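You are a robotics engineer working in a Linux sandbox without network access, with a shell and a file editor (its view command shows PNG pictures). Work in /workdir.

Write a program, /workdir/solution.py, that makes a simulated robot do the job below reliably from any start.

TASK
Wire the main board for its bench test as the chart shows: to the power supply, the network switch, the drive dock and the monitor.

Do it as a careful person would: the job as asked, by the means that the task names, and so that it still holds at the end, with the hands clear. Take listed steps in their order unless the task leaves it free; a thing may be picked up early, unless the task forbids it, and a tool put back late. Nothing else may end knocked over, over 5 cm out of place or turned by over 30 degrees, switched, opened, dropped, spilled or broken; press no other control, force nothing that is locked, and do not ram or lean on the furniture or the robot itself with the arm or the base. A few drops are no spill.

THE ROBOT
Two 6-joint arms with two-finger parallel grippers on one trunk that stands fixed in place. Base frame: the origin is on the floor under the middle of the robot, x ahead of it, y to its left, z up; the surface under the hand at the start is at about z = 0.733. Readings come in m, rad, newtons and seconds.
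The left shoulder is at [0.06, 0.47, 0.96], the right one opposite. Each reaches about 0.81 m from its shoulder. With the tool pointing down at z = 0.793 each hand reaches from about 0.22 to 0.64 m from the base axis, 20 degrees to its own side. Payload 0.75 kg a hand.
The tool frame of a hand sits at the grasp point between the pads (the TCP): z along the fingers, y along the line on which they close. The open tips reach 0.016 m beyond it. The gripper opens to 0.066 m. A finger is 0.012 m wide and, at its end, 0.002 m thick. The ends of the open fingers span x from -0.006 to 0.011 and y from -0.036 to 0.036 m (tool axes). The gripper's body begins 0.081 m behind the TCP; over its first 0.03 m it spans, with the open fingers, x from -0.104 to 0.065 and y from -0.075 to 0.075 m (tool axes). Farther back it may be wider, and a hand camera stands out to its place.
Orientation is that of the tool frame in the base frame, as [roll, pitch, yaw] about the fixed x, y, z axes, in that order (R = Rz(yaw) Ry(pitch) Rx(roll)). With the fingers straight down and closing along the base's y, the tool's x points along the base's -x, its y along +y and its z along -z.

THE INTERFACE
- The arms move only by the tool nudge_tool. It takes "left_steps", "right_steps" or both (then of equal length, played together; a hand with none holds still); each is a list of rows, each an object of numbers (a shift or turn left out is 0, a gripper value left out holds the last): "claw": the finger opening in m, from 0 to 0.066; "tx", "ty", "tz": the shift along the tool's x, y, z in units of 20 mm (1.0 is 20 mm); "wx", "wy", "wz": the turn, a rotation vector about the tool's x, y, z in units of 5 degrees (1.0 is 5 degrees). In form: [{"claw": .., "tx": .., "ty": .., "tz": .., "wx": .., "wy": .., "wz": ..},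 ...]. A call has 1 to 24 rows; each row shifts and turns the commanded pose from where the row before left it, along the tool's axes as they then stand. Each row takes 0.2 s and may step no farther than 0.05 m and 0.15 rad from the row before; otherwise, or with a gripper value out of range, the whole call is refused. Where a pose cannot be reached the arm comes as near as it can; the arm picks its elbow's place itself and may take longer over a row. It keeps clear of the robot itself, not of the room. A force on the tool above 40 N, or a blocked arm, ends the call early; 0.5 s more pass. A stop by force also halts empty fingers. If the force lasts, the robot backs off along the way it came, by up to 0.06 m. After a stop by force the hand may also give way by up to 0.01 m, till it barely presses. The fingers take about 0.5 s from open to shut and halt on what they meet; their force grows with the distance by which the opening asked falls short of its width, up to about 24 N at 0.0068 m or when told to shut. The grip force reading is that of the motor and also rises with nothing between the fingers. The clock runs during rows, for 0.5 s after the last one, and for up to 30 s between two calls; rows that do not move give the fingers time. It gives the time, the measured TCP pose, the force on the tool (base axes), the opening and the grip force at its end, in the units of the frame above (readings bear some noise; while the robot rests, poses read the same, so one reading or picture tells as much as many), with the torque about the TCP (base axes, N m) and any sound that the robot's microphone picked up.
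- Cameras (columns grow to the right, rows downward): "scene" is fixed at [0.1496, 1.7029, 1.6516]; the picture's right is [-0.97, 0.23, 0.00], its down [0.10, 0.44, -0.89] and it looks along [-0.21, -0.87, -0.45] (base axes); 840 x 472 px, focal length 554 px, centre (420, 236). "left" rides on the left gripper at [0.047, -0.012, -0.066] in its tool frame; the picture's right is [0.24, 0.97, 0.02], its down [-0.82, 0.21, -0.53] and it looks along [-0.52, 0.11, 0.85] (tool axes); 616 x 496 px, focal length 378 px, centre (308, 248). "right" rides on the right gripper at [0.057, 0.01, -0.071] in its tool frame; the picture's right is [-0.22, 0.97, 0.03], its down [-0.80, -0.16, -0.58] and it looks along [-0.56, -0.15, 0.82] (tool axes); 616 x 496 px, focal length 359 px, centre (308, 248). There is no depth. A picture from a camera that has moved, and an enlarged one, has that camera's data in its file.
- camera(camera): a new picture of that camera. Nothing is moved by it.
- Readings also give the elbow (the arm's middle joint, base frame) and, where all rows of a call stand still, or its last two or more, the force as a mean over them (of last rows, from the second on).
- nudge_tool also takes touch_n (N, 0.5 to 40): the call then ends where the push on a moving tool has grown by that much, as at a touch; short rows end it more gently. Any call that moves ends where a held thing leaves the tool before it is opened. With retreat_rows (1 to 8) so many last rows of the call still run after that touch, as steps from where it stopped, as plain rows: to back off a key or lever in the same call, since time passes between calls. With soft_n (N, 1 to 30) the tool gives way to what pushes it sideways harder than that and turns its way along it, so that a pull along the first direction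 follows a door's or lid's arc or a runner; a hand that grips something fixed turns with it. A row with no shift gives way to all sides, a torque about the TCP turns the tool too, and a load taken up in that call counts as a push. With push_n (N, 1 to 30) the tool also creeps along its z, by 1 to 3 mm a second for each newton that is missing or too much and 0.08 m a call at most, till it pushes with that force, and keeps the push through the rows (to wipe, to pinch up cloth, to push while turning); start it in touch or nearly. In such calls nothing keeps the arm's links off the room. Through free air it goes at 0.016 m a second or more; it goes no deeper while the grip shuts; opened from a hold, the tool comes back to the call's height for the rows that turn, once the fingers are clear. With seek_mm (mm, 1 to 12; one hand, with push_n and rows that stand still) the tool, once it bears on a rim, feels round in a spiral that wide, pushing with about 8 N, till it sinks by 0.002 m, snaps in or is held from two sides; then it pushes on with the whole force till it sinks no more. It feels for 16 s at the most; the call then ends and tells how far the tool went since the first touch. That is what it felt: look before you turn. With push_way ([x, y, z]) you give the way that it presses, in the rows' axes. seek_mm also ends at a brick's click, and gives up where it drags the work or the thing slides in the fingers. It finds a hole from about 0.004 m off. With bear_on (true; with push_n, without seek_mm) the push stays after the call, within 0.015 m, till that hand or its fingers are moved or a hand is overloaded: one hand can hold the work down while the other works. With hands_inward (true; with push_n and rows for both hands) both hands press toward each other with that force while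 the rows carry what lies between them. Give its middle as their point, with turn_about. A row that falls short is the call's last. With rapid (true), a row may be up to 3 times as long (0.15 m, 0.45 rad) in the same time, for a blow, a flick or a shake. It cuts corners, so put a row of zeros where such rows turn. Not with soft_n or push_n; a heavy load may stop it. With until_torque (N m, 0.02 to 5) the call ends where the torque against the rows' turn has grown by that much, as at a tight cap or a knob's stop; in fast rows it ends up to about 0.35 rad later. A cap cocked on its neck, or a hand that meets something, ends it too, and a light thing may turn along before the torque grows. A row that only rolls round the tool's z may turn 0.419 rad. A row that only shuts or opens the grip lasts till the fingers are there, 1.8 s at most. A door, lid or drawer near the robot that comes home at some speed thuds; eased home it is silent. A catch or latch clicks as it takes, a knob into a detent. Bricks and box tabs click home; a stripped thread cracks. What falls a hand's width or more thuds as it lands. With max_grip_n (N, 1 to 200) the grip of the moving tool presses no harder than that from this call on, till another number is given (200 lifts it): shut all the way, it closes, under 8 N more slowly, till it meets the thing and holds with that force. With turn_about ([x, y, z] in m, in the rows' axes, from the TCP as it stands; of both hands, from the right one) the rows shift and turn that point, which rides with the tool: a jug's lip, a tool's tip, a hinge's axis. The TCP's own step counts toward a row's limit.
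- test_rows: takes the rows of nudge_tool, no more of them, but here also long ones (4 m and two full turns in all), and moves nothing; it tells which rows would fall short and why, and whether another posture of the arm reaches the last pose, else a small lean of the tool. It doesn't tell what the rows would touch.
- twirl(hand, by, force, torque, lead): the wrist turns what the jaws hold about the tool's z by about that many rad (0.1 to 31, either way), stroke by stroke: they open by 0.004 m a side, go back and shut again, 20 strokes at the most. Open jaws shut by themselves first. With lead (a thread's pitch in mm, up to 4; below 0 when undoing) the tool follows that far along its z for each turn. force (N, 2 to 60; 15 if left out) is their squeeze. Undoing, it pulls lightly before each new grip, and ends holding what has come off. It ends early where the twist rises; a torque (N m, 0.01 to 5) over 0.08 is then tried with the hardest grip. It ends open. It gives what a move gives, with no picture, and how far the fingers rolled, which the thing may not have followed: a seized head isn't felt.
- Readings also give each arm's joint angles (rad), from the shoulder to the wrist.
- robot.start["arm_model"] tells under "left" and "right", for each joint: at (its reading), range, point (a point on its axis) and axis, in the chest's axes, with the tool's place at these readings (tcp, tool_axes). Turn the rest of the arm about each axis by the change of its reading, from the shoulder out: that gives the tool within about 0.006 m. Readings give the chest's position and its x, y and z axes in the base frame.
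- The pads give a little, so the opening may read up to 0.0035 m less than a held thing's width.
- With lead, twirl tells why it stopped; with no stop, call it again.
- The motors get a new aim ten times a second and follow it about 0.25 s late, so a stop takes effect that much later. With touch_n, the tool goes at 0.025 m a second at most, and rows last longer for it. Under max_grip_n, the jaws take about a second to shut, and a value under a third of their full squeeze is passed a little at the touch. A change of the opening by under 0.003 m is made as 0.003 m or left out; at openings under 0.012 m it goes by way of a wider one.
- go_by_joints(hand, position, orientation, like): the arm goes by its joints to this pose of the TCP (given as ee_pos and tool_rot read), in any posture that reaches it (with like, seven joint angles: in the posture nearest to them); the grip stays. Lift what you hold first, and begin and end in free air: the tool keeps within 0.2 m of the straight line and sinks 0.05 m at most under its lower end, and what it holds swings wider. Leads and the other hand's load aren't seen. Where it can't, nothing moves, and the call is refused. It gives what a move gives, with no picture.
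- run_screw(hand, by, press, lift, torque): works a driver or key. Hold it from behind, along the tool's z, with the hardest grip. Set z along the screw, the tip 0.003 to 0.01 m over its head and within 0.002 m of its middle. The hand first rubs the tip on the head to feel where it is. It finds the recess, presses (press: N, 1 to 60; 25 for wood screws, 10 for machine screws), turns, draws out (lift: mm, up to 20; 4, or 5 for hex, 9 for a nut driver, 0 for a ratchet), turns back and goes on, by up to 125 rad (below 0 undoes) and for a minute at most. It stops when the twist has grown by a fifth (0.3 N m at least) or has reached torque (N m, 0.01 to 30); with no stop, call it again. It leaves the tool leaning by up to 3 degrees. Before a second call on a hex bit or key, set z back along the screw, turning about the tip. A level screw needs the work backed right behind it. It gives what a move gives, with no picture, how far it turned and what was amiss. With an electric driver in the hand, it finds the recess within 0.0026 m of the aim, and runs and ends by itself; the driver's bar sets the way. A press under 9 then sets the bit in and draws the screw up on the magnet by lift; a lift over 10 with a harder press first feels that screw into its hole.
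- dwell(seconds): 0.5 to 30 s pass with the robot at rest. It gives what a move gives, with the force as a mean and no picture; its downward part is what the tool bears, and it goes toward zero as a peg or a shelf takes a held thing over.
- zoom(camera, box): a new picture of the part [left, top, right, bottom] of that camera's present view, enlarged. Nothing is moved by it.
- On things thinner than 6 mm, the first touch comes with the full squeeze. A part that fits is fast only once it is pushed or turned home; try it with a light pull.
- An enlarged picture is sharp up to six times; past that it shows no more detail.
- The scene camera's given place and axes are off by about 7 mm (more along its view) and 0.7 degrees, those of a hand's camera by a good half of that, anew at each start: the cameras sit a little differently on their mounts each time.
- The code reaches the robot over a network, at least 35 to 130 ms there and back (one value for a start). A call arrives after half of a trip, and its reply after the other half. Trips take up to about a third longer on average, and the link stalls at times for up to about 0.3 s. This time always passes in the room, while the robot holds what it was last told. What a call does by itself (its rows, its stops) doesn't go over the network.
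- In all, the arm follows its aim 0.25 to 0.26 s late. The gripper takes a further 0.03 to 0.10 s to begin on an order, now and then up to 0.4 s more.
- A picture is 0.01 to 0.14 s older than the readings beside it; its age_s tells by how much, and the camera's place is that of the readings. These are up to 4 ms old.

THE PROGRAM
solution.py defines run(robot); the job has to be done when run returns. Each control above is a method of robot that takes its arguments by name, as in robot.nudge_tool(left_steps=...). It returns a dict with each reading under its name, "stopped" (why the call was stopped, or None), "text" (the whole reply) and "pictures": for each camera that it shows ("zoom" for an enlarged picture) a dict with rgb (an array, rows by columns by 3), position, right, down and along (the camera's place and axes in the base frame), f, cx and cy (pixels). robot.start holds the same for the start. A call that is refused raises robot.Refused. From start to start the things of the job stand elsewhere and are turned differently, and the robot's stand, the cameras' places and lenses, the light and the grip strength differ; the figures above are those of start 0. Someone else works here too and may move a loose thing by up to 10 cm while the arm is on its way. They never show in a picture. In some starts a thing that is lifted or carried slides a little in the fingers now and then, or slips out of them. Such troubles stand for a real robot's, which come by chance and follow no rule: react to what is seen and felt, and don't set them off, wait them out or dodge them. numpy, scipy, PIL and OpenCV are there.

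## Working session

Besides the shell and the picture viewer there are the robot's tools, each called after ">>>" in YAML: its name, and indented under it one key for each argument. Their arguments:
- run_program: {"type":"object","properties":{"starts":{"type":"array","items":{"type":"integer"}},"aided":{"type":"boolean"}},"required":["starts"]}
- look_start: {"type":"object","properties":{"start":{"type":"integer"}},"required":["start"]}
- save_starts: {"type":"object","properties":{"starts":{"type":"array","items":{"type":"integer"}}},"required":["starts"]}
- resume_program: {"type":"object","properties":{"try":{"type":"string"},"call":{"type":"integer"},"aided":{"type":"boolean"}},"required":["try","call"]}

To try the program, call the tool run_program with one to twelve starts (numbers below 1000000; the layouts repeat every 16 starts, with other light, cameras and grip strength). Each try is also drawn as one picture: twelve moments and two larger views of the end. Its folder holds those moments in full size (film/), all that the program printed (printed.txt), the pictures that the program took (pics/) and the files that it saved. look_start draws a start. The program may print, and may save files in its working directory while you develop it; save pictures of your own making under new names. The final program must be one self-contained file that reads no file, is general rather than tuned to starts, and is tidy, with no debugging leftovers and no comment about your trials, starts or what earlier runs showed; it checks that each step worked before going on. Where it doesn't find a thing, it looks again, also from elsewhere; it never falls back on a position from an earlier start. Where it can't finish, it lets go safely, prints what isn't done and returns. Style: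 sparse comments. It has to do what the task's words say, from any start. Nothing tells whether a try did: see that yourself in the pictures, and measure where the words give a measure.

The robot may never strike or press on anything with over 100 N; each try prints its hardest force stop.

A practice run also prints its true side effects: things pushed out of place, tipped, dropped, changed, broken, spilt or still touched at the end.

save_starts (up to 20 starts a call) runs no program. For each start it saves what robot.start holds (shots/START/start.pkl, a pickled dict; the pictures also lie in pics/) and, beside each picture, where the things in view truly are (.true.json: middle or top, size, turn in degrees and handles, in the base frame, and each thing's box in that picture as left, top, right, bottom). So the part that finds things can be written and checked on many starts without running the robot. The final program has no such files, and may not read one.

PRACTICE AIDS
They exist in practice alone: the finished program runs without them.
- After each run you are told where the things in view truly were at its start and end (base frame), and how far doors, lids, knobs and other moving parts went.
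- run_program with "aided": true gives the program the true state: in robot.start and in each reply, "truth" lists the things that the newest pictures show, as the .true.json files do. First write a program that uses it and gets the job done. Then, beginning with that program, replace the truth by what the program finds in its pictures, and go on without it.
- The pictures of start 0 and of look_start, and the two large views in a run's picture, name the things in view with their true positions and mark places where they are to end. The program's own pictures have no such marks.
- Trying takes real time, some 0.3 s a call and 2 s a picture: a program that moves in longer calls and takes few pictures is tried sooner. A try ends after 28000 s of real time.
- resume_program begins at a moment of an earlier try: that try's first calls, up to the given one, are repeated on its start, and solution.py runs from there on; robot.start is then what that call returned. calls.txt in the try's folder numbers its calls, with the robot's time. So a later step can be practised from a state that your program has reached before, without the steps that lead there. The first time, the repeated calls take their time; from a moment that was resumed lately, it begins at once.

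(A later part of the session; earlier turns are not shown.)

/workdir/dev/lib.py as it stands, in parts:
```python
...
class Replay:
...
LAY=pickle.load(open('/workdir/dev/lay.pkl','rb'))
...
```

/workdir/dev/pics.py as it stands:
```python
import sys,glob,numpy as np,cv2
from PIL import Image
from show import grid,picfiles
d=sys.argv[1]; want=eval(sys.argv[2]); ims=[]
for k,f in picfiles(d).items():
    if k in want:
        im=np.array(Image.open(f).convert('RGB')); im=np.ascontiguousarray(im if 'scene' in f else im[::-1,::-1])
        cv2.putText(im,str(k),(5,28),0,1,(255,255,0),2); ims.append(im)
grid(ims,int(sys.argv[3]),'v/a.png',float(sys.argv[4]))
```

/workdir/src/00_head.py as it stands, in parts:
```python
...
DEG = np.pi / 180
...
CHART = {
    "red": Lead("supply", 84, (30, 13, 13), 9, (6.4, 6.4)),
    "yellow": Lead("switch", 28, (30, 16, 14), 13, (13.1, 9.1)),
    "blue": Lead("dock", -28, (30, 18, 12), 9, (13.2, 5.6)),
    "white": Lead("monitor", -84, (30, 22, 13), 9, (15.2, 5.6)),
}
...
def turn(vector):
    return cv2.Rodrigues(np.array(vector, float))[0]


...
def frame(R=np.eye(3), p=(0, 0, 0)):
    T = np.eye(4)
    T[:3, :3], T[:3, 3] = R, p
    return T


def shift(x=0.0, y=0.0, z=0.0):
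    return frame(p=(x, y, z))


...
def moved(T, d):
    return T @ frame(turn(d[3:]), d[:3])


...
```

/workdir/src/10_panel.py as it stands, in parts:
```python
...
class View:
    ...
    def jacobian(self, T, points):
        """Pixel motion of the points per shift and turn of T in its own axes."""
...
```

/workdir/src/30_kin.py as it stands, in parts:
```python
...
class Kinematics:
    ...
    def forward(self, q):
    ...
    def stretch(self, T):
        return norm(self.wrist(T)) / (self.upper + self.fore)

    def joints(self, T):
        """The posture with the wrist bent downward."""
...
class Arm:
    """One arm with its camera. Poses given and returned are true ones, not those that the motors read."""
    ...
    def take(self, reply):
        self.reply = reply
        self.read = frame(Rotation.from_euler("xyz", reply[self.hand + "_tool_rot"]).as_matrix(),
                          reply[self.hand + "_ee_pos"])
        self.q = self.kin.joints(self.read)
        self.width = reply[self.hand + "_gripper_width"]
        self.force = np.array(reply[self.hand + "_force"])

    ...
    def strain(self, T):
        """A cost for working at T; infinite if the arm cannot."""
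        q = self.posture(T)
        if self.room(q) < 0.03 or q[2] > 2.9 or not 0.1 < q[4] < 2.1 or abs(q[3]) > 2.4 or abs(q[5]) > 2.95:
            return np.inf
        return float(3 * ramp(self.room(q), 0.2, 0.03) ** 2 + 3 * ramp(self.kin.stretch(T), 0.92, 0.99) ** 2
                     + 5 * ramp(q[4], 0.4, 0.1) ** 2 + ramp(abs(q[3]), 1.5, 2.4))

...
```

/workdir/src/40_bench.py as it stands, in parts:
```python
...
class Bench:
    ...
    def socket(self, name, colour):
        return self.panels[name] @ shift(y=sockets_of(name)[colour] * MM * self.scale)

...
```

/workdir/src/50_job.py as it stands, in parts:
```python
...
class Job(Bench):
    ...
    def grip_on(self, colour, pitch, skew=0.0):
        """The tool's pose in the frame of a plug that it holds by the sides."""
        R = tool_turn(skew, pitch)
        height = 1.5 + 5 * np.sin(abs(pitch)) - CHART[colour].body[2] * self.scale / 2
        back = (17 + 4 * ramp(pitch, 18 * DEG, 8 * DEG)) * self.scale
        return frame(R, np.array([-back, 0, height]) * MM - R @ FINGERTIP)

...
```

```bash
cd /workdir; cat > dev/r.sh <<'E'
#!/bin/bash
tr -s ' ' < /workdir/runs/$1/notes.txt | sed 's/\[ /[/g; s/ \]/]/g' | awk -v a=$2 -v b=$3 '$1>=a&&$1<=b' | cut -c1-${4:-110}
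E
chmod +x dev/r.sh; dev/r.sh 014_start1 298 392; echo; dev/r.sh 014_start1 1890 1935;  echo; dev/r.sh 014_start1 1325 1368
```

```text
298 ===== board blue
301 blue [('0.38', '(492 -92 740.9 h-22.0)'), ('0.09', '(434 -140 740.8 h-13.7)')]
301 plan right cost 0.26 pitch 25.00 open 27.91 
305 lying 1.00 [-0.3 -0.5 -0.3 -2.3 0.8 -0.3]
309 lying 0.90 [2. -0.3 -1.5 -1. -0.8 -0.1]
310 down [0.7 0.8 -0.1 0.2 0.1 -0.1]
311 width -1.01
313 in hand 0.85 [1.4 -0.1 -0.7 -0.4 0.1 0.5]
320 in hand 0.75 [-1.2 0.1 0.4 -0.1 1.8 -0.3]
320 panel 21 [-0.1 -0.1 -0.7 -0. -0. -0.1]
323 hold 4.05 [14.09 78.89 13.69] [0.6 0.94 1.19 1.08 0.43 -1.34]
340 pressing 18.74 1.69 [-4.5 1.2 -0.4 -0.2 -0.6 0.2] [2.4 -1.8 20.9]
342 in hand 0.86 [1. -0.2 -0.3 0. -1.5 -0.1]
342 line 0.86 8 [-24.8 0.9 -0.3 0.3 -1.6 -0.3]
344 in hand 0.84 [-0.2 0. -0. 0.4 0.4 0.]
344 line 0.84 12 [-11.6 1.2 -0.4 0.5 0.3 0.2]
346 line 0.84 11 [-3.1 0.3 0.2 -0.2 0.1 0.]
348 f -0 [-5 -8 1] 0.87 11 [-8. 1.4 0.7 -0.1 0.2] dev [18.9 7.3 -1.6] slip -0.29
350 f 2 [-8 -11 2] 0.81 11 [-8. 2.8 -0.6 0. 0.4] dev [19.1 7.3 -1.6] slip -0.38
352 f 3 [6 13 -3] 0.59 11 [-8. 2.3 -1. 0.1 0.] dev [19. 7.1 -1.5] slip -2.35
354 f 5 [5 15 -4] 0.57 11 [-7.9 2.3 -0.9 0. 0.7] dev [19.1 7.2 -1.5] slip -2.49
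356 f 6 [3 9 -3] 0.79 11 [-7.9 2.1 -0.7 -0.2 0.4] dev [19.1 7.2 -1.5] slip -0.41
358 f 8 [-9 -9 -2] 0.87 11 [-8. 2.8 1.1 0. 0.6] dev [19. 7.4 -1.6] slip -0.25
360 f 9 [-8 -6 4] 0.86 11 [-8. 2.9 1.2 -0. 0.5] dev [19. 7.3 -1.6] slip -0.25
362 f 10 [-4 1 2] 0.83 11 [-8. 2.9 1.2 -0. 0.4] dev [19. 7.3 -1.6] slip -0.25
364 in hand 0.91 [0.3 -0.1 1.3 -0.6 -4.5 -0.1]
364 line 0.91 8 [-24.3 -0.5 2.5 -0.5 -4.5 -0.1]
366 in hand 0.92 [-0. -0.1 -0.1 0.2 0.2 -0.1]
366 line 0.92 11 [-11.7 0.7 1. 0.4 0.1 -0.1]
368 line 0.89 10 [-4.6 0.5 0.1 0.1 0. 0.1]
370 f 0 [-7 -11 2] 0.89 10 [-10.4 0.4 0.3 -0.1 0.1] dev [19.4 7.2 -1.8] slip -0.02
372 f 1 [-8 -12 2] 0.86 10 [-8.2 1. -0.2 -0.1 0.3] dev [19.2 7.4 -1.8] slip -0.03
374 f 2 [-9 -13 1] 0.85 10 [-7.9 2.1 -0.5 0. 0.5] dev [19.2 7.5 -1.8] slip -0.02
376 f 4 [-1 -1 -3] 0.89 10 [-7.8 1.6 -0.3 0.1 0.3] dev [19.4 7.3 -1.8] slip -0.06
378 f 5 [0 5 -4] 0.83 10 [-7.9 1.6 0.2 0.2 0.3] dev [19.5 7.5 -1.9] slip -0.01
380 f 7 [0 6 -3] 0.89 10 [-7.9 2.7 -0.1 -0. 0.2] dev [19.5 7.3 -1.8] slip -0.01
382 f 8 [5 14 -3] 0.86 10 [-7.8 2.8 -0.1 -0.1 0.7] dev [19.3 7.3 -1.8] slip -0.02
384 f 9 [-6 -3 -3] 0.85 10 [-7.9 2.5 0. -0.1 0.4] dev [19.6 7.4 -1.9] slip -0.03
386 f 11 [-14 -15 2] 0.86 10 [-8. 3.7 1.5 -0.1 0.2] dev [19.3 7.5 -1.9] slip -0.27
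388 in hand 0.97 [-0.1 0. 0.2 -0.5 -0.4 -0.1]
388 line 0.97 6 [-25.9 1.2 0.7 -0.6 -0.6 -0.5]
390 in hand 0.96 [-0. -0. -0. 0.2 0.2 -0.]
390 line 0.96 11 [-10.3 -0.2 0.1 0.1 0.1 0.4]
392 line 0.92 10 [-4.3 0.3 0.3 -0.2 0.3 0.3]

1895 pressing 18.67 1.54 [-3.8 0.8 -0.9 -0.1 -0.4 -0.4] [-3.6 2.5 27.2]
1897 in hand 0.67 [-0.3 0.1 -0. 0.1 0.8 0.1]
1897 line 0.67 4 [-25.8 -0.3 -0.6 0.1 0.9 -0.]
1899 in hand 0.76 [-0. -0. 0.1 0.1 -0.4 -0.]
1899 line 0.76 6 [-11.7 0.6 0.7 0.1 -0.5 0.]
1901 line 0.96 6 [-3.8 -0.5 -0.6 0.2 -0.1 -0.]
1903 f 0 [-6 -8 2] 0.90 6 [-10.2 0.1 -0.9 0.1 -0.7] dev [18.7 7.7 -0.8] slip -0.08
1905 f 1 [-2 -2 -4] 0.99 5 [-6.9 1.2 -0.6 0.2 0.9] dev [19.2 7.3 -1.8] slip -0.08
1907 f 3 [-9 -10 4] 0.94 5 [-7.1 1.2 -0.3 0.4 0.2] dev [19.2 7.4 -1.7] slip -0.18
1909 f 4 [3 8 0] 0.92 5 [-7.1 1.2 -0.3 0.1 0.1] dev [19.3 7.3 -1.7] slip -0.18
1911 f 6 [-9 -8 3] 0.91 5 [-7.3 1.1 -0.1 0.1 0.2] dev [19.4 7.4 -1.7] slip -0.19
1913 f 8 [-11 -12 3] 0.87 5 [-7.2 1.1 -0.1 0.2 0.2] dev [19.3 7.5 -1.7] slip -0.18
1915 f 10 [-17 -16 6] 0.94 5 [-7.1 1.2 -0.2 0.2 0.] dev [19.3 7.5 -1.7] slip -0.18
1917 f 11 [-7 -2 1] 0.95 5 [-7.1 1.2 -0.3 0.2 0.] dev [19.2 7.5 -1.7] slip -0.19
1919 f 13 [-9 -5 0] 0.92 5 [-7.2 1.1 -0.2 0.2 0.1] dev [19.3 7.6 -1.7] slip -0.17
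1921 f 14 [-6 2 3] 0.99 5 [-7.1 1.3 -0.6 0. -0.] dev [19.5 7.6 -1.7] slip -0.22
1923 f 16 [-17 -15 2] 0.91 5 [-7.3 1.2 -0.5 0.2 0.3] dev [19.4 7.4 -1.7] slip -0.23
1925 f 18 [-7 2 -2] 0.91 5 [-7.2 1.3 -0.6 0.1 0.2] dev [19.3 7.4 -1.7] slip -0.23
1927 f 19 [-21 -18 -3] 0.91 5 [-7.3 1.2 -0.5 0.1 0.1] dev [19.4 7.6 -1.7] slip -0.24
1929 f 17 [-4 7 -8] 0.91 5 [-5.3 0.5 0.4 -0.4 -1.1] dev [21.2 7.3 -0.6] slip -0.32
1931 f 16 [-16 -13 0] 0.90 5 [-4.4 0.5 0.5 -0.3 -1.6] dev [24.5 7.3 0.8] slip -0.31
1933 f 15 [-16 -12 0] 0.99 7 [-3. 0.3 0.1 -0.1 -1.1] dev [27.8 7.6 2.1] slip -0.35
1935 f 16 [-17 -13 0] 0.95 7 [-2.1 0.4 0.1 -0.1 -1.9] dev [29.5 7.6 3.5] slip -0.31

1326 in hand 0.80 [-0.3 -0.1 0.2 -0.4 0.5 -0.2]
1326 panel 7 [-0.1 -0.3 -0.7 0.1 0.1 0.1]
1329 in hand 0.90 [0.5 0. -0. 0.3 -1.3 0.3]
1329 line 0.90 7 [-24.7 -0.4 -0.1 0.6 -1.2 0.2]
1331 in hand 0.78 [-0.2 0. 0.1 0.3 0.4 -0.]
1331 line 0.78 8 [-11.8 1.3 -0.2 0.5 0.2 0.1]
1333 line 0.78 11 [-3.4 1.1 -0.6 -0.1 0.1 0.4]
1335 line 0.82 13 [-2.4 0.6 -0.4 0. -0.1 0.1]
1337 f 1 [-7 -3 2] 0.80 13 [-8.9 0.4 -1.4 -0. 0.1] dev [0.1 0.1 -0.] slip -0.09
1339 f 2 [-10 -5 2] 0.81 13 [-7.5 1.1 -1.4 0.1 0.2] dev [0.1 0.1 0.] slip -0.21
1341 f 3 [-8 -5 -2] 0.86 4 [-8.2 0.9 -0.2 0. 0.1] dev [2.9 1.1 -0.1] slip -0.21
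1343 f 7 [-10 -4 1] 0.91 13 [-7. 0.8 -1.5 0.2 1.] dev [2.4 2.3 -1.] slip -0.21
1345 f 7 [-11 -4 2] 0.81 13 [-6.9 0.6 -1.5 0.1 0.5] dev [4.2 2.8 -1.2] slip -0.22
1347 f 9 [-16 -8 4] 0.92 13 [-5.9 0.4 -1.5 0.2 -0.1] dev [4.2 2.6 -1.2] slip -0.23
1349 f 11 [-12 -4 -3] 0.89 13 [-5.8 0.4 -1.4 0.2 -0.4] dev [4.2 3. -1.2] slip -0.23
1351 f 13 [-19 -9 -1] 0.80 13 [-5.5 0.3 -1.4 0.2 -0.3] dev [4.1 3.5 -1.4] slip -0.24
1353 f 16 [-22 -11 4] 0.86 13 [-5.3 0.2 -1.5 0.3 -0.1] dev [4.2 3.4 -1.4] slip -0.24
1355 f 18 [-21 -9 -1] 0.84 13 [-5.5 0.2 -1.4 0.4 -0.2] dev [4.1 3.6 -1.4] slip -0.24
1357 f 20 [-20 -9 -3] 0.88 13 [-5.5 0.2 -1.4 0.4 -0.5] dev [3.9 3.7 -1.4] slip -0.26
1359 f 20 [-12 -1 -7] 0.86 14 [-3.9 0.2 -1.3 0.1 -0.3] dev [4.3 4. -1.5] slip -0.32
1361 f 21 [-21 -10 -1] 0.83 14 [-3.8 0.3 -1.3 0. -0.9] dev [4.6 3.1 -0.9] slip -0.34
1363 f 22 [-13 -3 -8] 0.78 14 [-2.5 0.3 -1.3 0. -0.6] dev [4.7 3.3 -0.9] slip -0.37
1364 ! heard: snap
1365 f 21 [-24 -10 -1] 0.88 9 [-0. 0.2 -1. -0.2 -1.1] dev [5.1 2.7 -0.] slip -0.43
1367 f 23 [-25 -11 -1] 0.73 13 [0.3 0.2 -1.3 0.1 -0.7] dev [4.9 3.5 0.] slip -0.43
```

```bash
cd /workdir/dev; cat >> lib.py <<'E'
def joint_log(R,hand):
    """call number, commanded q, actual q, force, number of rows"""
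    arm=Arm(R,hand); cmd=None; out=[]
    for k,(n,kw,r) in enumerate(R.calls):
        if 'refused' in r: continue
        if n=='go_by_joints' and kw['hand']==hand: cmd=frame(Rotation.from_euler('xyz',kw['orientation']).as_matrix(),kw['position'])
        elif n=='nudge_tool' and hand+'_steps' in kw and cmd is not None:
            for row in kw[hand+'_steps']: cmd=moved(cmd,np.array([row.get(a,0) for a in('tx','ty','tz','wx','wy','wz')])*np.repeat([.02,5*DEG],3))
        else: continue
        if r.get('stopped'): cmd=None; continue
        arm.take(r); out.append((k+1,arm.kin.joints(cmd),arm.q,arm.force,len(kw.get(hand+'_steps',[])),np.array(r[hand+'_wrist_torque'])))
    return arm,out
E
cat > t.py <<'E'
exec(open('lib.py').read())
os.chdir('/workdir')
np.set_printoptions(precision=1)
R=Replay('runs/014_start1'); arm,L=joint_log(R,'right')
for p,(k,c,q,f,n,t) in zip(L,L[1:]):
    if 340<k<354 or 362<k<378 or 386<k<402 or 1895<k<1910:
        T=arm.kin.forward(q); tau=arm.kin.jacobian(q).T@np.r_[T[:3,:3].T@f,T[:3,:3].T@t]
        print(k,n,'dc',(c-p[1])[:3]*1e3,'dq',(q-p[2])[:3]*1e3,'lag',(q-c)*1e3,'tau',tau[:3])
E
python3 t.py
```

```text
341 4 dc [-27.9  95.9 -65.3] dq [-28.   65.5 -52. ] lag [ 1.1 10.6  7.8  3.9  6.5  2.9] tau [-0.6  0.6  2.7]
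343 3 dc [-30.   26.4 -64.9] dq [-29.   26.2 -62.5] lag [ 2.1 10.4 10.2 -0.8 -2.4  4.6] tau [-1.1  1.4  3.4]
345 2 dc [ -8.8  18.7 -35.3] dq [-10.4  23.9 -48.8] lag [ 0.5 15.6 -3.3 11.6 10.4 -4.2] tau [-0.6  0.9  3. ]
347 1 dc [ -5.6   5.8 -14. ] dq [ -4.3   5.  -11.4] lag [ 1.7 14.9 -0.7  2.5 13.  -4.3] tau [-0.4  1.2  2.6]
349 1 dc [ -5.6   7.5 -15.1] dq [ -0.    8.2 -11.2] lag [ 7.3 15.5  3.2  0.8 10.8 -0.6] tau [-0.3  0.8  3.1]
351 1 dc [ -3.7 -35.8  16.3] dq [-1.1 -2.4  6. ] lag [ 9.9 48.9 -7.1  8.9  5.3 -1.2] tau [ 1.7 -0.3 -3.1]
353 1 dc [-3.8 -0.9  0.9] dq [ 0.2 -0.4  0.1] lag [13.9 49.4 -7.9 15.1  5.6 -6.7] tau [ 3.   0.1 -3.1]
363 5 dc [ 73.3 -83.3 115.3] dq [ 37.5 -58.1 118.5] lag [-6.6 42.7 -4.9 10.8  5.  -9.5] tau [ 1.3  0.8 -2.5]
365 5 dc [ -54.1   71.2 -115.2] dq [ -45.2   38.1 -100.7] lag [ 2.3  9.6  9.6  0.9 -0.8  4.9] tau [-0.2  1.   3. ]
367 2 dc [-10.2  19.  -35.7] dq [ -9.7  18.7 -33.7] lag [ 2.8  9.4 11.6  2.2  0.3  6. ] tau [-0.5  1.1  3. ]
369 1 dc [ -4.    6.9 -14. ] dq [ -3.9   6.7 -14. ] lag [ 2.9  9.1 11.6 -0.2  1.3  2.5] tau [-0.7  0.6  2.8]
371 1 dc [ -4.7   5.8 -11.8] dq [ -1.8   8.7 -15.2] lag [ 5.9 12.   8.1 -2.1  1.8  4. ] tau [-0.6  1.   3.2]
373 1 dc [ -3.9   5.5 -11.9] dq [ -0.2   5.9 -10.8] lag [ 9.6 12.4  9.1 -0.1  2.9  0.4] tau [-0.5  1.6  3.8]
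375 1 dc [ -3.6 -34.8  13.2] dq [-1.5  0.3 -2.1] lag [ 11.7  47.5  -6.2   8.4  12.6 -11.7] tau [0.4 1.9 1.3]
377 1 dc [-4.  -0.4  1. ] dq [ 0.4  1.2 -4.1] lag [ 16.1  49.1 -11.3  17.   18.6  -7.8] tau [1.6 1.7 0.1]
387 5 dc [ 74.5 -89.3 143. ] dq [ 38.9 -64.2 133.1] lag [-3.3 44.8 -8.   6.7  7.6 -8.2] tau [ 0.8 -0.  -3. ]
389 3 dc [-35.5  52.8 -54.9] dq [-29.8  17.2 -36.5] lag [ 2.4  9.2 10.5 -1.9  7.2  3.1] tau [-1.   0.8  2.7]
391 2 dc [ -7.2  18.9 -36.9] dq [ -7.9  22.5 -46.3] lag [ 1.7 12.8  1.1  5.8 10.6 -2.9] tau [-0.6  1.4  3.3]
393 1 dc [ -4.    6.4 -12.4] dq [-4.2  4.9 -7.9] lag [ 1.5 11.3  5.6  8.9  8.6 -7.4] tau [-1.   1.4  3.3]
395 1 dc [ -5.2   8.6 -17.6] dq [ -2.9  11.9 -23.2] lag [ 3.8 14.6 -0.   7.6  8.8 -2.7] tau [-0.4  1.4  3.2]
397 1 dc [ -4.2 -27.6  10.4] dq [ 1.1 -1.3  6.1] lag [ 9.  40.9 -4.3  9.1  9.4 -0.5] tau [ 1.8 -0.4 -2.9]
399 1 dc [ -3.4  31.6 -21.3] dq [-0.9  2.9 -7.9] lag [11.5 12.2  9.  10.5 10.4  2.4] tau [-0.2  1.4  4. ]
401 1 dc [ -3.8 -35.5  15.5] dq [ 0.1 -3.4  8.2] lag [15.3 44.3  1.7 15.9  9.3 -0. ] tau [ 2.1  0.  -2.6]
1896 4 dc [-27.7  92.6 -61.2] dq [-27.6  60.2 -44.5] lag [ 5.5 15.7  6.9 -0.4  7.7  8.6] tau [-0.6  0.9  3.2]
1898 3 dc [-18.1  24.1 -44. ] dq [-16.7  22.1 -41.8] lag [ 6.9 13.6  9.1  2.3 -3.   6.8] tau [0.  0.6 2.5]
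1900 2 dc [-14.2  16.9 -34.8] dq [-15.4  15.8 -29. ] lag [ 5.7 12.6 14.9 -4.5 -9.7  9.4] tau [-0.3  0.5  2.7]
1902 1 dc [ -4.8   6.1 -12.3] dq [ -4.5  11.4 -22.9] lag [ 6.1 17.9  4.2 -1.9  1.1  5.6] tau [-0.2  0.7  2.7]
1904 1 dc [ -5.5 -27.2  -5.8] dq [-4.   2.1 -5.3] lag [ 7.6 47.2  4.7 -0.6  8.3 10.8] tau [0.2 2.7 2.2]
1906 1 dc [ -3.5  39.1 -18.3] dq [  0.6   5.3 -12.5] lag [11.6 13.3 10.6  8.4  2.2 -2.1] tau [ 0.6 -0.1  3. ]
1908 1 dc [ -4.2 -28.5  17.1] dq [ 0.8 -2.2  6.4] lag [16.6 39.6 -0.2  5.9  6.6  9.4] tau [ 1.2 -1.1 -2.5]
```

```bash
cd /workdir; for r in 014_start0 014_start1; do grep survey runs/$r/notes.txt | cut -c1-200;  tr -s ' ' < runs/$r/notes.txt | sed 's/\[ /[/g; s/ \]/]/g' | awk '/=====/{h=$3" "$4} /plan/{p=$3" "$7} /in hand/{q=$4} / line /{l=$5" "$6" "$7; n=0; s=""} / f /{n++; if(n<=4) s=s" |"$9" "$10" "$11; last=$8" "$9" "$10" "$11" "$12" "$13} /snap/{print $1,h,p,"q"q,l,s,"END",last}'; done; rm -f v/a.png; python3 dev/pics.py runs/014_start1 '[344,346,348,372,1329,1331,1335,1367]' 4 0.8
```

```text
36 survey 735.27 97.61 [('rboard', 4), ('rmonitor', 4), ('lswitch', 4), ('rdock', 3), ('lsupply', 2), ('rswitch', 1), ('lboard', 1)] 2
109 supply red left 25.00 q0.62 [-1.8 0.2 0.6  |[-7.8 -0.1 0.3 |[-5.7 -0.2 0.3 |[-5.6 -0.2 0.3 |[-4.7 -0.2 0.3 END 16 [-2.1 -0.2 1.3 0.2 -0.]
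183 monitor white right 20.00 q0.84 [-4.4 0.5 -0.4  |[-11.2 0.3 -0.8 |[-8.1 0.3 0.3 |[-6.4 0.5 0.3 |[-5.1 0.2 0.3 END 16 [-2.4 0.2 0.2 0.2 -0.3]
262 switch yellow left 30.00 q0.73 [-3. -0.2 -0.4  |[-12.6 -0.2 -0.8 |[-10.7 -0.4 -1.2 |[-9.3 -0.2 -1.2 |[-8.9 -0.2 -1.3 END 19 [-2.1 -0.6 -0.4 -0.2 2.3]
418 board yellow right 20.00 q0.85 [-3.3 0.5 -0.5  |[-14. 0.4 0.2 |[-13. 1.1 -0.1 |[-11.4 0.2 0.1 |[-10.2 0.1 0. END 15 [-2.7 0.4 -0. -0.1 -0.2]
531 board blue right 20.00 q0.79 [-3.5 -0.1 -0.2  |[-9.3 -0.5 -0.5 |[-8. 0.7 -0.1 |[-8. 0.6 -0. |[-8. 0.6 -0. END 13 [-2.9 0.3 -0.1 0.4 -1.2]
844 dock blue right 20.00 q0.86 [-1.4 -0.2 0.9  |[-7.5 0.7 1. |[-6.6 0.4 1. |[-6.3 0.3 1. |[-5.8 0.2 1. END 14 [-1.9 0.2 1. 0.1 0.]
920 board white right 15.00 q0.91 [-1.7 0. 0.5  |[-7.8 0.7 0.2 |[-7.2 0.7 0.3 |[-6.1 0.3 0.5 |[-5.8 0.2 0.6 END 4 [-2.9 -0. 0.6 0.2 -0.4]
36 survey 736.33 93.92 [('rdock', 5), ('lswitch', 4), ('lboard', 3), ('rboard', 3), ('rmonitor', 2), ('lsupply', 1)] 2
146 board yellow right 35.00 q0.77 [-2.7 0.5 0.3  |[-12.4 1.1 0.8 |[-12.4 1.2 -0.7 |[-12.3 1.1 -0.4 |[-12.1 1. -0.2 END 17 [-2.1 0.5 1.7 -0.4 -0.9]
716 supply red left 30.00 q0.52 [-3.8 -0.7 0.2  |[-10.7 -0.8 0. |[-8. -0.2 0. |[-7. -0.2 0. |[-6.3 -0.2 0.1 END 14 [-1.6 -0.1 0.1 0.2 -2.2]
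809 monitor white right 25.00 q0.88 [-2.4 0.6 -0.3  |[-7.9 1.4 0.6 |[-7.6 1.2 -0.3 |[-6.3 0.5 -0.6 |[-5.8 0.3 -0.6 END 17 [-3.6 0.3 -0.7 0.5 -0.6]
893 switch yellow left 25.00 q0.94 [-4.8 -0.2 -0.4  |[-13.5 -1.3 0.7 |[-11.4 -0.2 -1.2 |[-10.1 -0.3 -1.5 |[-8.7 -0.1 -1.5 END 17 [-2.6 -0.3 -0.6 0.2 0.1]
994 board red left 30.00 q0.69 [-3.2 -0.1 -0.2  |[-8. 1.3 -0.2 |[-6.3 0.4 0.1 |[-4. 0.2 0. |[-3. -0.2 -1.7 END 7 [-0.5 -0.1 -1.7 0.3 0.1]
1364 dock blue right 20.00 q0.78 [-2.4 0.6 -0.4  |[-8.9 0.4 -1.4 |[-7.5 1.1 -1.4 |[-8.2 0.9 -0.2 |[-7. 0.8 -1.5 END 14 [-2.5 0.3 -1.3 0. -0.6]
1936 board white right 20.00 q0.76 [-3.8 -0.5 -0.6  |[-10.2 0.1 -0.9 |[-6.9 1.2 -0.6 |[-7.1 1.2 -0.3 |[-7.1 1.2 -0.3 END 7 [-2.1 0.4 0.1 -0.1 -1.9]
```

View /workdir/v/a.png

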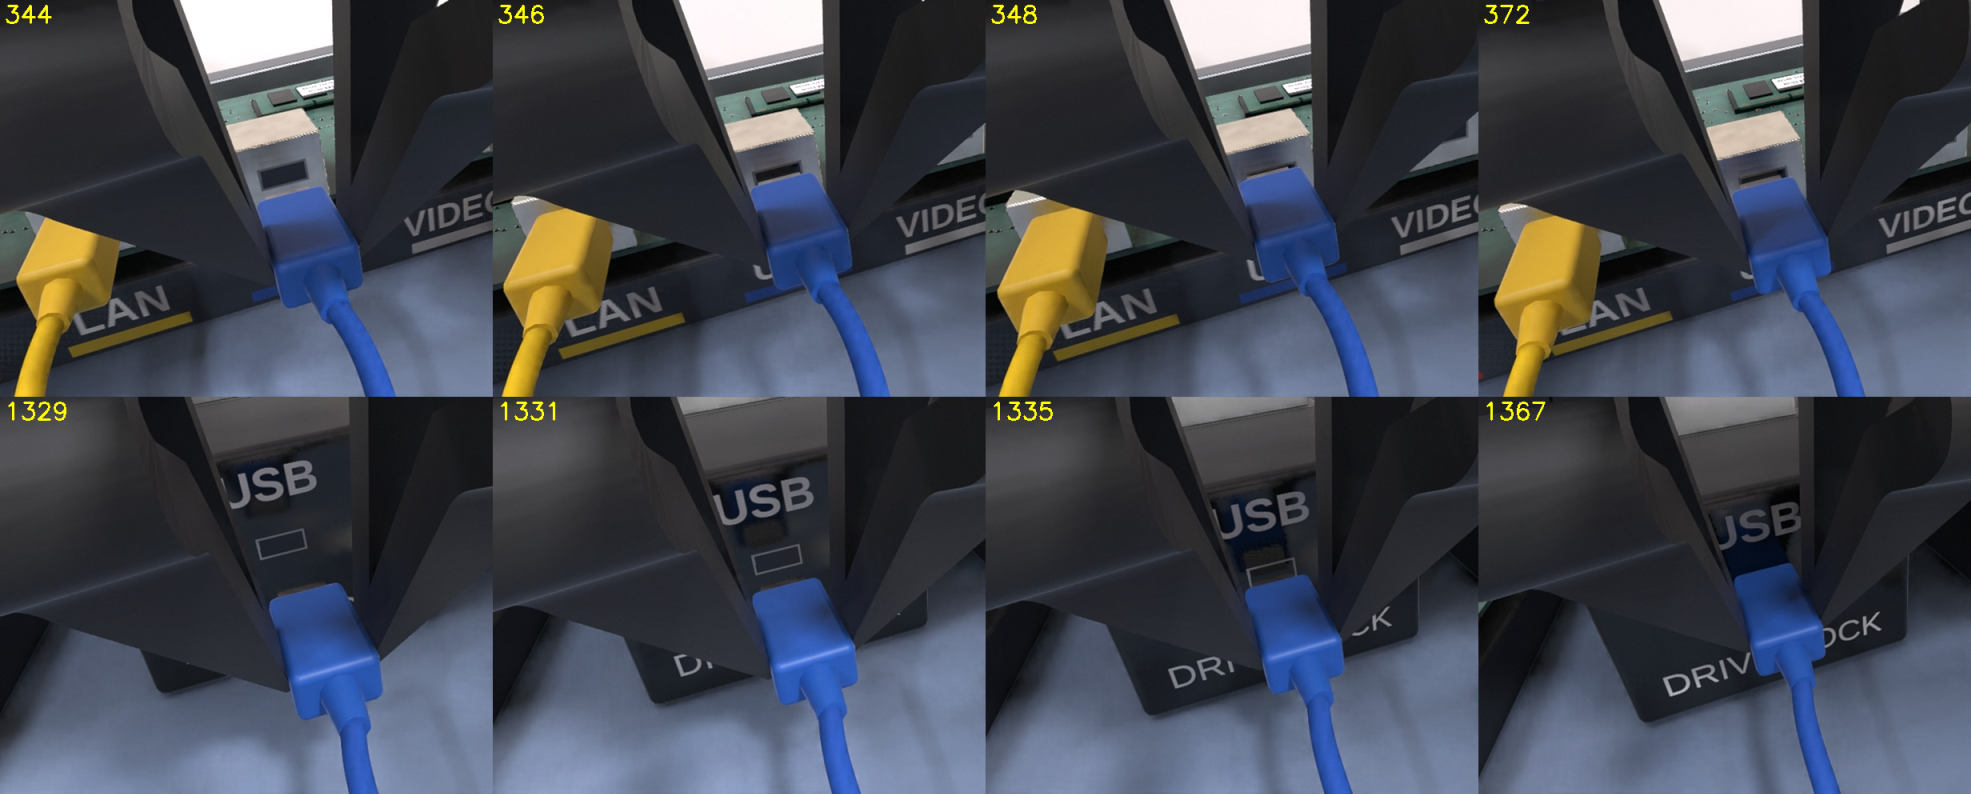

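```bash
cd /workdir; dev/r.sh 014_start0 539 722 | grep -v 'in hand' | head -60; rm -f v/a.png; python3 dev/pics.py runs/014_start0 "[$(grep -E 'camera|zoom' runs/014_start0/calls.txt | awk '$1>539&&$1<700{printf "%s,",$1}')][::2]" 4 0.75
```

```text
539 ===== board red
543 red [('0.55', '(475 151 741.1 h-29.8)')]
543 plan left cost 7.41 pitch 20.00 open 23.69 place (439 24 741.6 h6.5)
547 lying 1.00 [-0.9 -0. 1.1 0. -0. -0.2]
550 lying 1.00 [-0.3 0. 0.2 0. 0.1 -0.]
552 down [0.4 -0.6 0.3 -0.3 -0.2 0.1]
553 width -1.39
574 ===== board red
575 ! heard: thud
577 red [('0.55', '(443 13 741.2 h-48.3)')]
577 plan left cost 11.76 pitch 20.00 open 23.69 place (439 24 741.6 h6.5)
581 lying 1.00 [-1.3 0.6 0.4 0. 5.7 0.7]
583 lying 1.00 [0.1 -0.2 0.2 0. 0.3 0.]
584 down [0. -0.1 0.2 -0.1 0.2 0.1]
585 width -1.39
608 ===== board red
609 ! heard: thud
611 red [('0.55', '(446 15 741.5 h-47.3)')]
611 plan left cost 7.92 pitch 40.00 open 28.19 
615 lying 0.99 [-1.1 -0.3 -0.2 0. 6.4 1.9]
619 lying 1.00 [0.2 0.1 0.1 -0. -0.2 -0.1]
622 down [-0.7 -0.7 -0.7 -0.2 0.1 -0.1]
623 width -1.49
639 SETBACK the plug is not seen in the fingers
644 ===== board red
648 red [('0.54', '(450 -21 741.1 h-43.6)')]
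648 plan left cost 7.39 pitch 40.00 open 28.19 
653 lying 1.00 [-1.3 0.3 0. -0. 6.3 1.7]
655 lying 1.00 [-0.2 -0.1 0.3 -0. 0.4 0.2]
656 down [-0.5 0.1 0.2 0.1 0.1 -0.2]
657 width -1.19
672 panel 16 [-1.7 -0.6 0.9 -0.2 0. -0.1]
675 hold 2.90 [14.64 27.31 14.58] [0.46 0.99 1.2 1.43 0.84 -1.96]
691 pressing 18.15 1.90 [-3.3 -1.9 -0.5 0.2 -0.8 0.6] [-3.1 -1.7 24.3]
693 line 0.45 7 [-27. 0.3 -1.1 -0.2 2.5 -0.3]
695 line 0.52 9 [-12.2 -0.3 1.4 -0. 0.3 -0.3]
697 line 0.46 10 [-5.7 -0.8 -0.6 -0.1 0.1 -0.2]
699 line 0.48 10 [-5.3 -1.4 -0.6 -0.1 0.1 -0.]
701 line 0.60 10 [-5.1 -1.3 -0.8 -0.1 -0. -0.3]
703 line 0.50 10 [-5.1 -1.5 -0.6 -0.2 0.3 0.1]
705 line 0.48 10 [-5.1 -1.3 -0.7 0.2 -0. -0.4]
707 line 0.52 10 [-5. -1.4 -0.6 -0.3 0.1 0.3]
709 line 0.50 10 [-5.1 -1.3 -0.6 0.1 -0.1 -0.5]
711 line 0.50 10 [-5. -1.4 -0. 0. 0.2 -0.3]
713 line 0.58 10 [-4.8 -1.4 -0.7 -0.1 -0.1 -0.3]
715 line 0.48 10 [-4.7 -1.5 -0.6 0.1 0.1 -0.3]
717 line 0.46 10 [-4.7 -1.3 -0.6 -0. -0. -0.6]
719 line 0.46 10 [-4.7 -1.4 -0.6 0.1 0.2 -0.3]
719 SETBACK the plug could not be lined up
```

View /workdir/v/a.png

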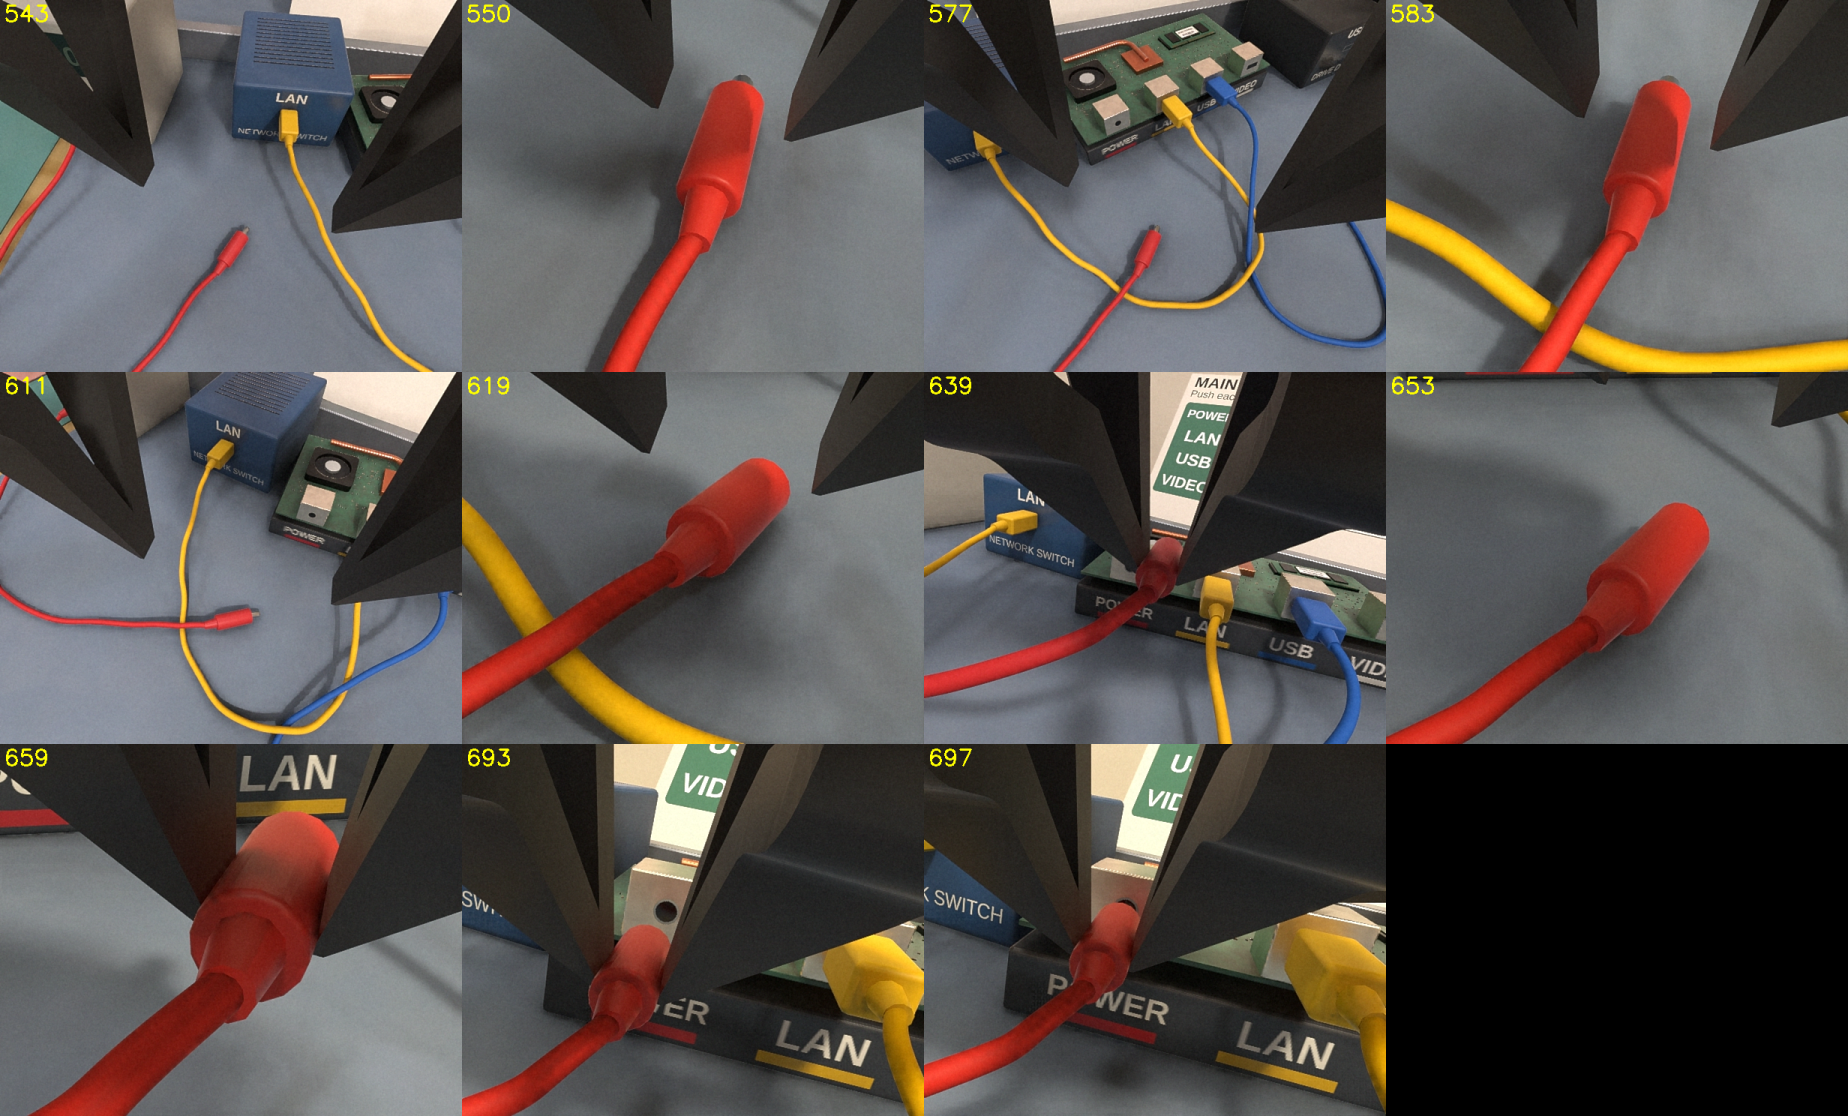

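```bash
cd /workdir/dev; cat > t.py <<'E'
exec(open('lib.py').read())
os.chdir('/workdir')
np.set_printoptions(precision=1)
R=Replay('runs/014_start0'); arm,L=joint_log(R,'left')
for p,(k,c,q,f,n,t) in zip(L,L[1:]):
    if 690<k<712 or 205<k<230:
        print(k,n,'dc',(c-p[1])[:3]*1e3,'dq',(q-p[2])[:3]*1e3,'lag',(q-c)*1e3,'f',f, '%.2f %.2f %.3f'%(q[1],q[4],arm.kin.stretch(arm.kin.forward(q))))
for k in range(14):
    P,plugs=LAY[k][:2]
    J=Job(R); J.panels=dict(P); J.table=min(p['foot_top_z'][0] for p in plugs); J.scale=(P['board'][2,3]-J.table)/.044
    out=[]
    for c in CHART:
        S=J.socket('board',c)@shift(.03)
        s=[next((p for p in range(0,75,5) if a.strain(S@J.grip_on(c,p*DEG))<2),99) for a in J.arms]
        out.append(f'{c[0]}:L{s[0]}/R{s[1]}')
        if c=='red': out.append('(roll %d)'%next((p for p in range(0,75,5) if J.arms[0].strain(S@frame(turn([-p*DEG,0,0]))@J.grip_on(c,20*DEG))<.5),99))
    print(k,*out)
E
python3 t.py
```

```text
206 2 dc [  8.2 -38.   23.9] dq [  8.6 -41.5  29.6] lag [  0.7  37.2   3.1 -11.6  -4.2  10.3] f [ 8.3 -6.2 -5.1] 0.79 0.67 0.836
207 2 dc [  5.9 -38.4  21.5] dq [  5.9 -38.2  20. ] lag [  0.6  37.3   1.7 -14.2  -4.8  15.1] f [ 7.2 -7.4 -5.2] 0.75 0.69 0.830
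208 2 dc [  5.9 -37.8  19.8] dq [  3.5 -39.8  20.2] lag [-1.8 35.4  2.2  3.6 -3.8 -3.4] f [ 7.2 -7.  -4.7] 0.71 0.70 0.825
209 2 dc [  2.2 -20.   39.4] dq [  2.4 -18.5  36.1] lag [-1.6 36.9 -1.1  5.4 -0.2 -4. ] f [ 7.5 -7.8 -4.1] 0.69 0.71 0.814
210 2 dc [  2.2 -17.7  34.7] dq [  3.  -18.8  37.7] lag [-0.7 35.7  1.9 -0.3 -4.9  4.3] f [ 7.6 -8.  -4.1] 0.67 0.72 0.803
211 2 dc [  2.2 -17.2  34.5] dq [  1.1 -18.8  32.8] lag [-1.8 34.1  0.3  2.3 -3.7 -4.8] f [ 7.2 -7.5 -4.6] 0.65 0.73 0.793
213 2 dc [-15.5  76.9 -41.6] dq [-10.6  49.1 -26.1] lag [ 3.1  6.4 15.8  3.6  8.   1.2] f [-6.2  5.8  1.2] 0.70 0.70 0.801
214 4 dc [-18.   63.6 -45.8] dq [-16.5  63.3 -49.8] lag [ 4.6  6.1 11.8  7.  11.9 -3.1] f [-6.8  4.6  2.5] 0.77 0.68 0.816
216 3 dc [-23.6  26.7 -57.7] dq [-26.5  25.6 -54.2] lag [ 1.7  5.  15.3  3.6  1.7 -6.1] f [-6.7  7.   2.4] 0.79 0.69 0.831
218 2 dc [ -6.8  20.4 -44.4] dq [ -4.3  16.5 -35.1] lag [ 4.2  1.2 24.7 -1.8 -7.2  6.8] f [-8.2  6.5  0.9] 0.81 0.71 0.841
220 1 dc [-2.2  3.8 -6.7] dq [-2.   3.9 -6.8] lag [ 4.4  1.4 24.7 -1.4 -9.   9. ] f [-8.1  7.5  2.4] 0.81 0.71 0.843
222 1 dc [  4.9 -15.1   1.8] dq [  0.3   0.9 -10.8] lag [-0.3 17.3 12.   6.9  4.  -1.9] f [-0.5  0.  -1. ] 0.81 0.73 0.846
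224 1 dc [-5.3 16.4 15.4] dq [-0.8  1.8  7.5] lag [ 4.2  2.7  4.2  0.5  2.7 -2.5] f [-0.5  0.7  2.5] 0.81 0.71 0.844
226 1 dc [  5.4 -37.3   2.7] dq [ 1.1 -3.4  1. ] lag [-0.1 36.7  2.5  3.4  4.6  2.7] f [ 8.7 -6.5 -4.6] 0.81 0.72 0.843
228 1 dc [ -5.7  37.3 -22. ] dq [-2.3  2.5 -5.8] lag [ 3.3  1.8 18.7  3.5  4.8 -2.5] f [-7.   5.4  2.8] 0.81 0.72 0.845
692 4 dc [-25.2 110.3 -96. ] dq [-23.6  76.2 -78.5] lag [ 0.8  4.  19.3  1.1  4.8 -0.5] f [-8.1 11.5  2.7] 1.08 1.09 0.950
694 3 dc [-13.8  39.5 -60.9] dq [-11.8  37.  -57.7] lag [ 2.9  1.5 22.5  9.5  1.2 -9. ] f [-8.8 12.5  2.5] 1.12 1.09 0.959
696 2 dc [-10.3  24.  -41.6] dq [ -8.5  22.5 -36.8] lag [ 4.7 -0.  27.3  0.2 -3.9  2.2] f [-10.   13.3   4. ] 1.14 1.10 0.964
698 1 dc [ -3.    5.7 -12.5] dq [  0.2   7.2 -15.1] lag [ 7.9  1.5 24.7  1.4  1.3  4.7] f [-11.6  15.    3.4] 1.15 1.11 0.966
700 1 dc [  0.5 -41.6  27. ] dq [-0.5 -4.7 11. ] lag [ 6.9 38.4  8.7 10.8 -0.6 -7.1] f [ 10.4 -16.9  -5.6] 1.15 1.10 0.964
702 1 dc [ -2.3  41.6 -28.5] dq [ -1.2   3.5 -10.8] lag [ 8.1  0.3 26.4  7.3 -2.   3.2] f [-12.   15.3   3.7] 1.15 1.10 0.966
704 1 dc [  0.2 -43.   30.4] dq [ 1.5 -1.5  6.5] lag [  9.4  41.8   2.5  12.1   3.6 -11.6] f [ 11.1 -17.6  -6.9] 1.15 1.10 0.965
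706 1 dc [ -2.6  42.5 -29.3] dq [ -0.2   5.  -11.6] lag [11.8  4.3 20.2  5.1  3.6  0.2] f [-12.   13.9   3.3] 1.15 1.11 0.966
708 1 dc [  0.3 -42.   26.1] dq [ 0.5 -9.1 21.6] lag [12.  37.2 15.7  6.7 -6.2  2.6] f [ 11.3 -19.   -6.6] 1.14 1.09 0.964
710 1 dc [ -3.3  39.7 -20.4] dq [ -1.5   6.5 -19.4] lag [13.8  3.9 16.7  8.9  5.2 -3.9] f [-9.9 11.8  2.9] 1.15 1.11 0.966
0 r:L45/R45 (roll 20) y:L99/R20 b:L99/R5 w:L99/R0
1 r:L30/R99 (roll 15) y:L45/R45 b:L99/R15 w:L99/R0
2 r:L5/R99 (roll 0) y:L20/R99 b:L50/R35 w:L99/R15
3 r:L0/R99 (roll 0) y:L10/R55 b:L45/R30 w:L99/R15
4 r:L99/R40 (roll 35) y:L99/R20 b:L99/R10 w:L99/R0
5 r:L0/R99 (roll 0) y:L10/R40 b:L99/R20 w:L99/R5
6 r:L15/R99 (roll 0) y:L25/R99 b:L45/R10 w:L99/R0
7 r:L15/R99 (roll 0) y:L30/R99 b:L99/R99 w:L99/R20
8 r:L0/R99 (roll 0) y:L5/R99 b:L20/R99 w:L99/R99
9 r:L0/R99 (roll 0) y:L0/R99 b:L5/R50 w:L40/R30
10 r:L25/R99 (roll 15) y:L40/R40 b:L99/R10 w:L99/R0
11 r:L0/R99 (roll 0) y:L15/R99 b:L35/R50 w:L99/R25
12 r:L30/R99 (roll 15) y:L99/R20 b:L99/R5 w:L99/R0
13 r:L99/R45 (roll 45) y:L99/R20 b:L99/R5 w:L99/R0
```

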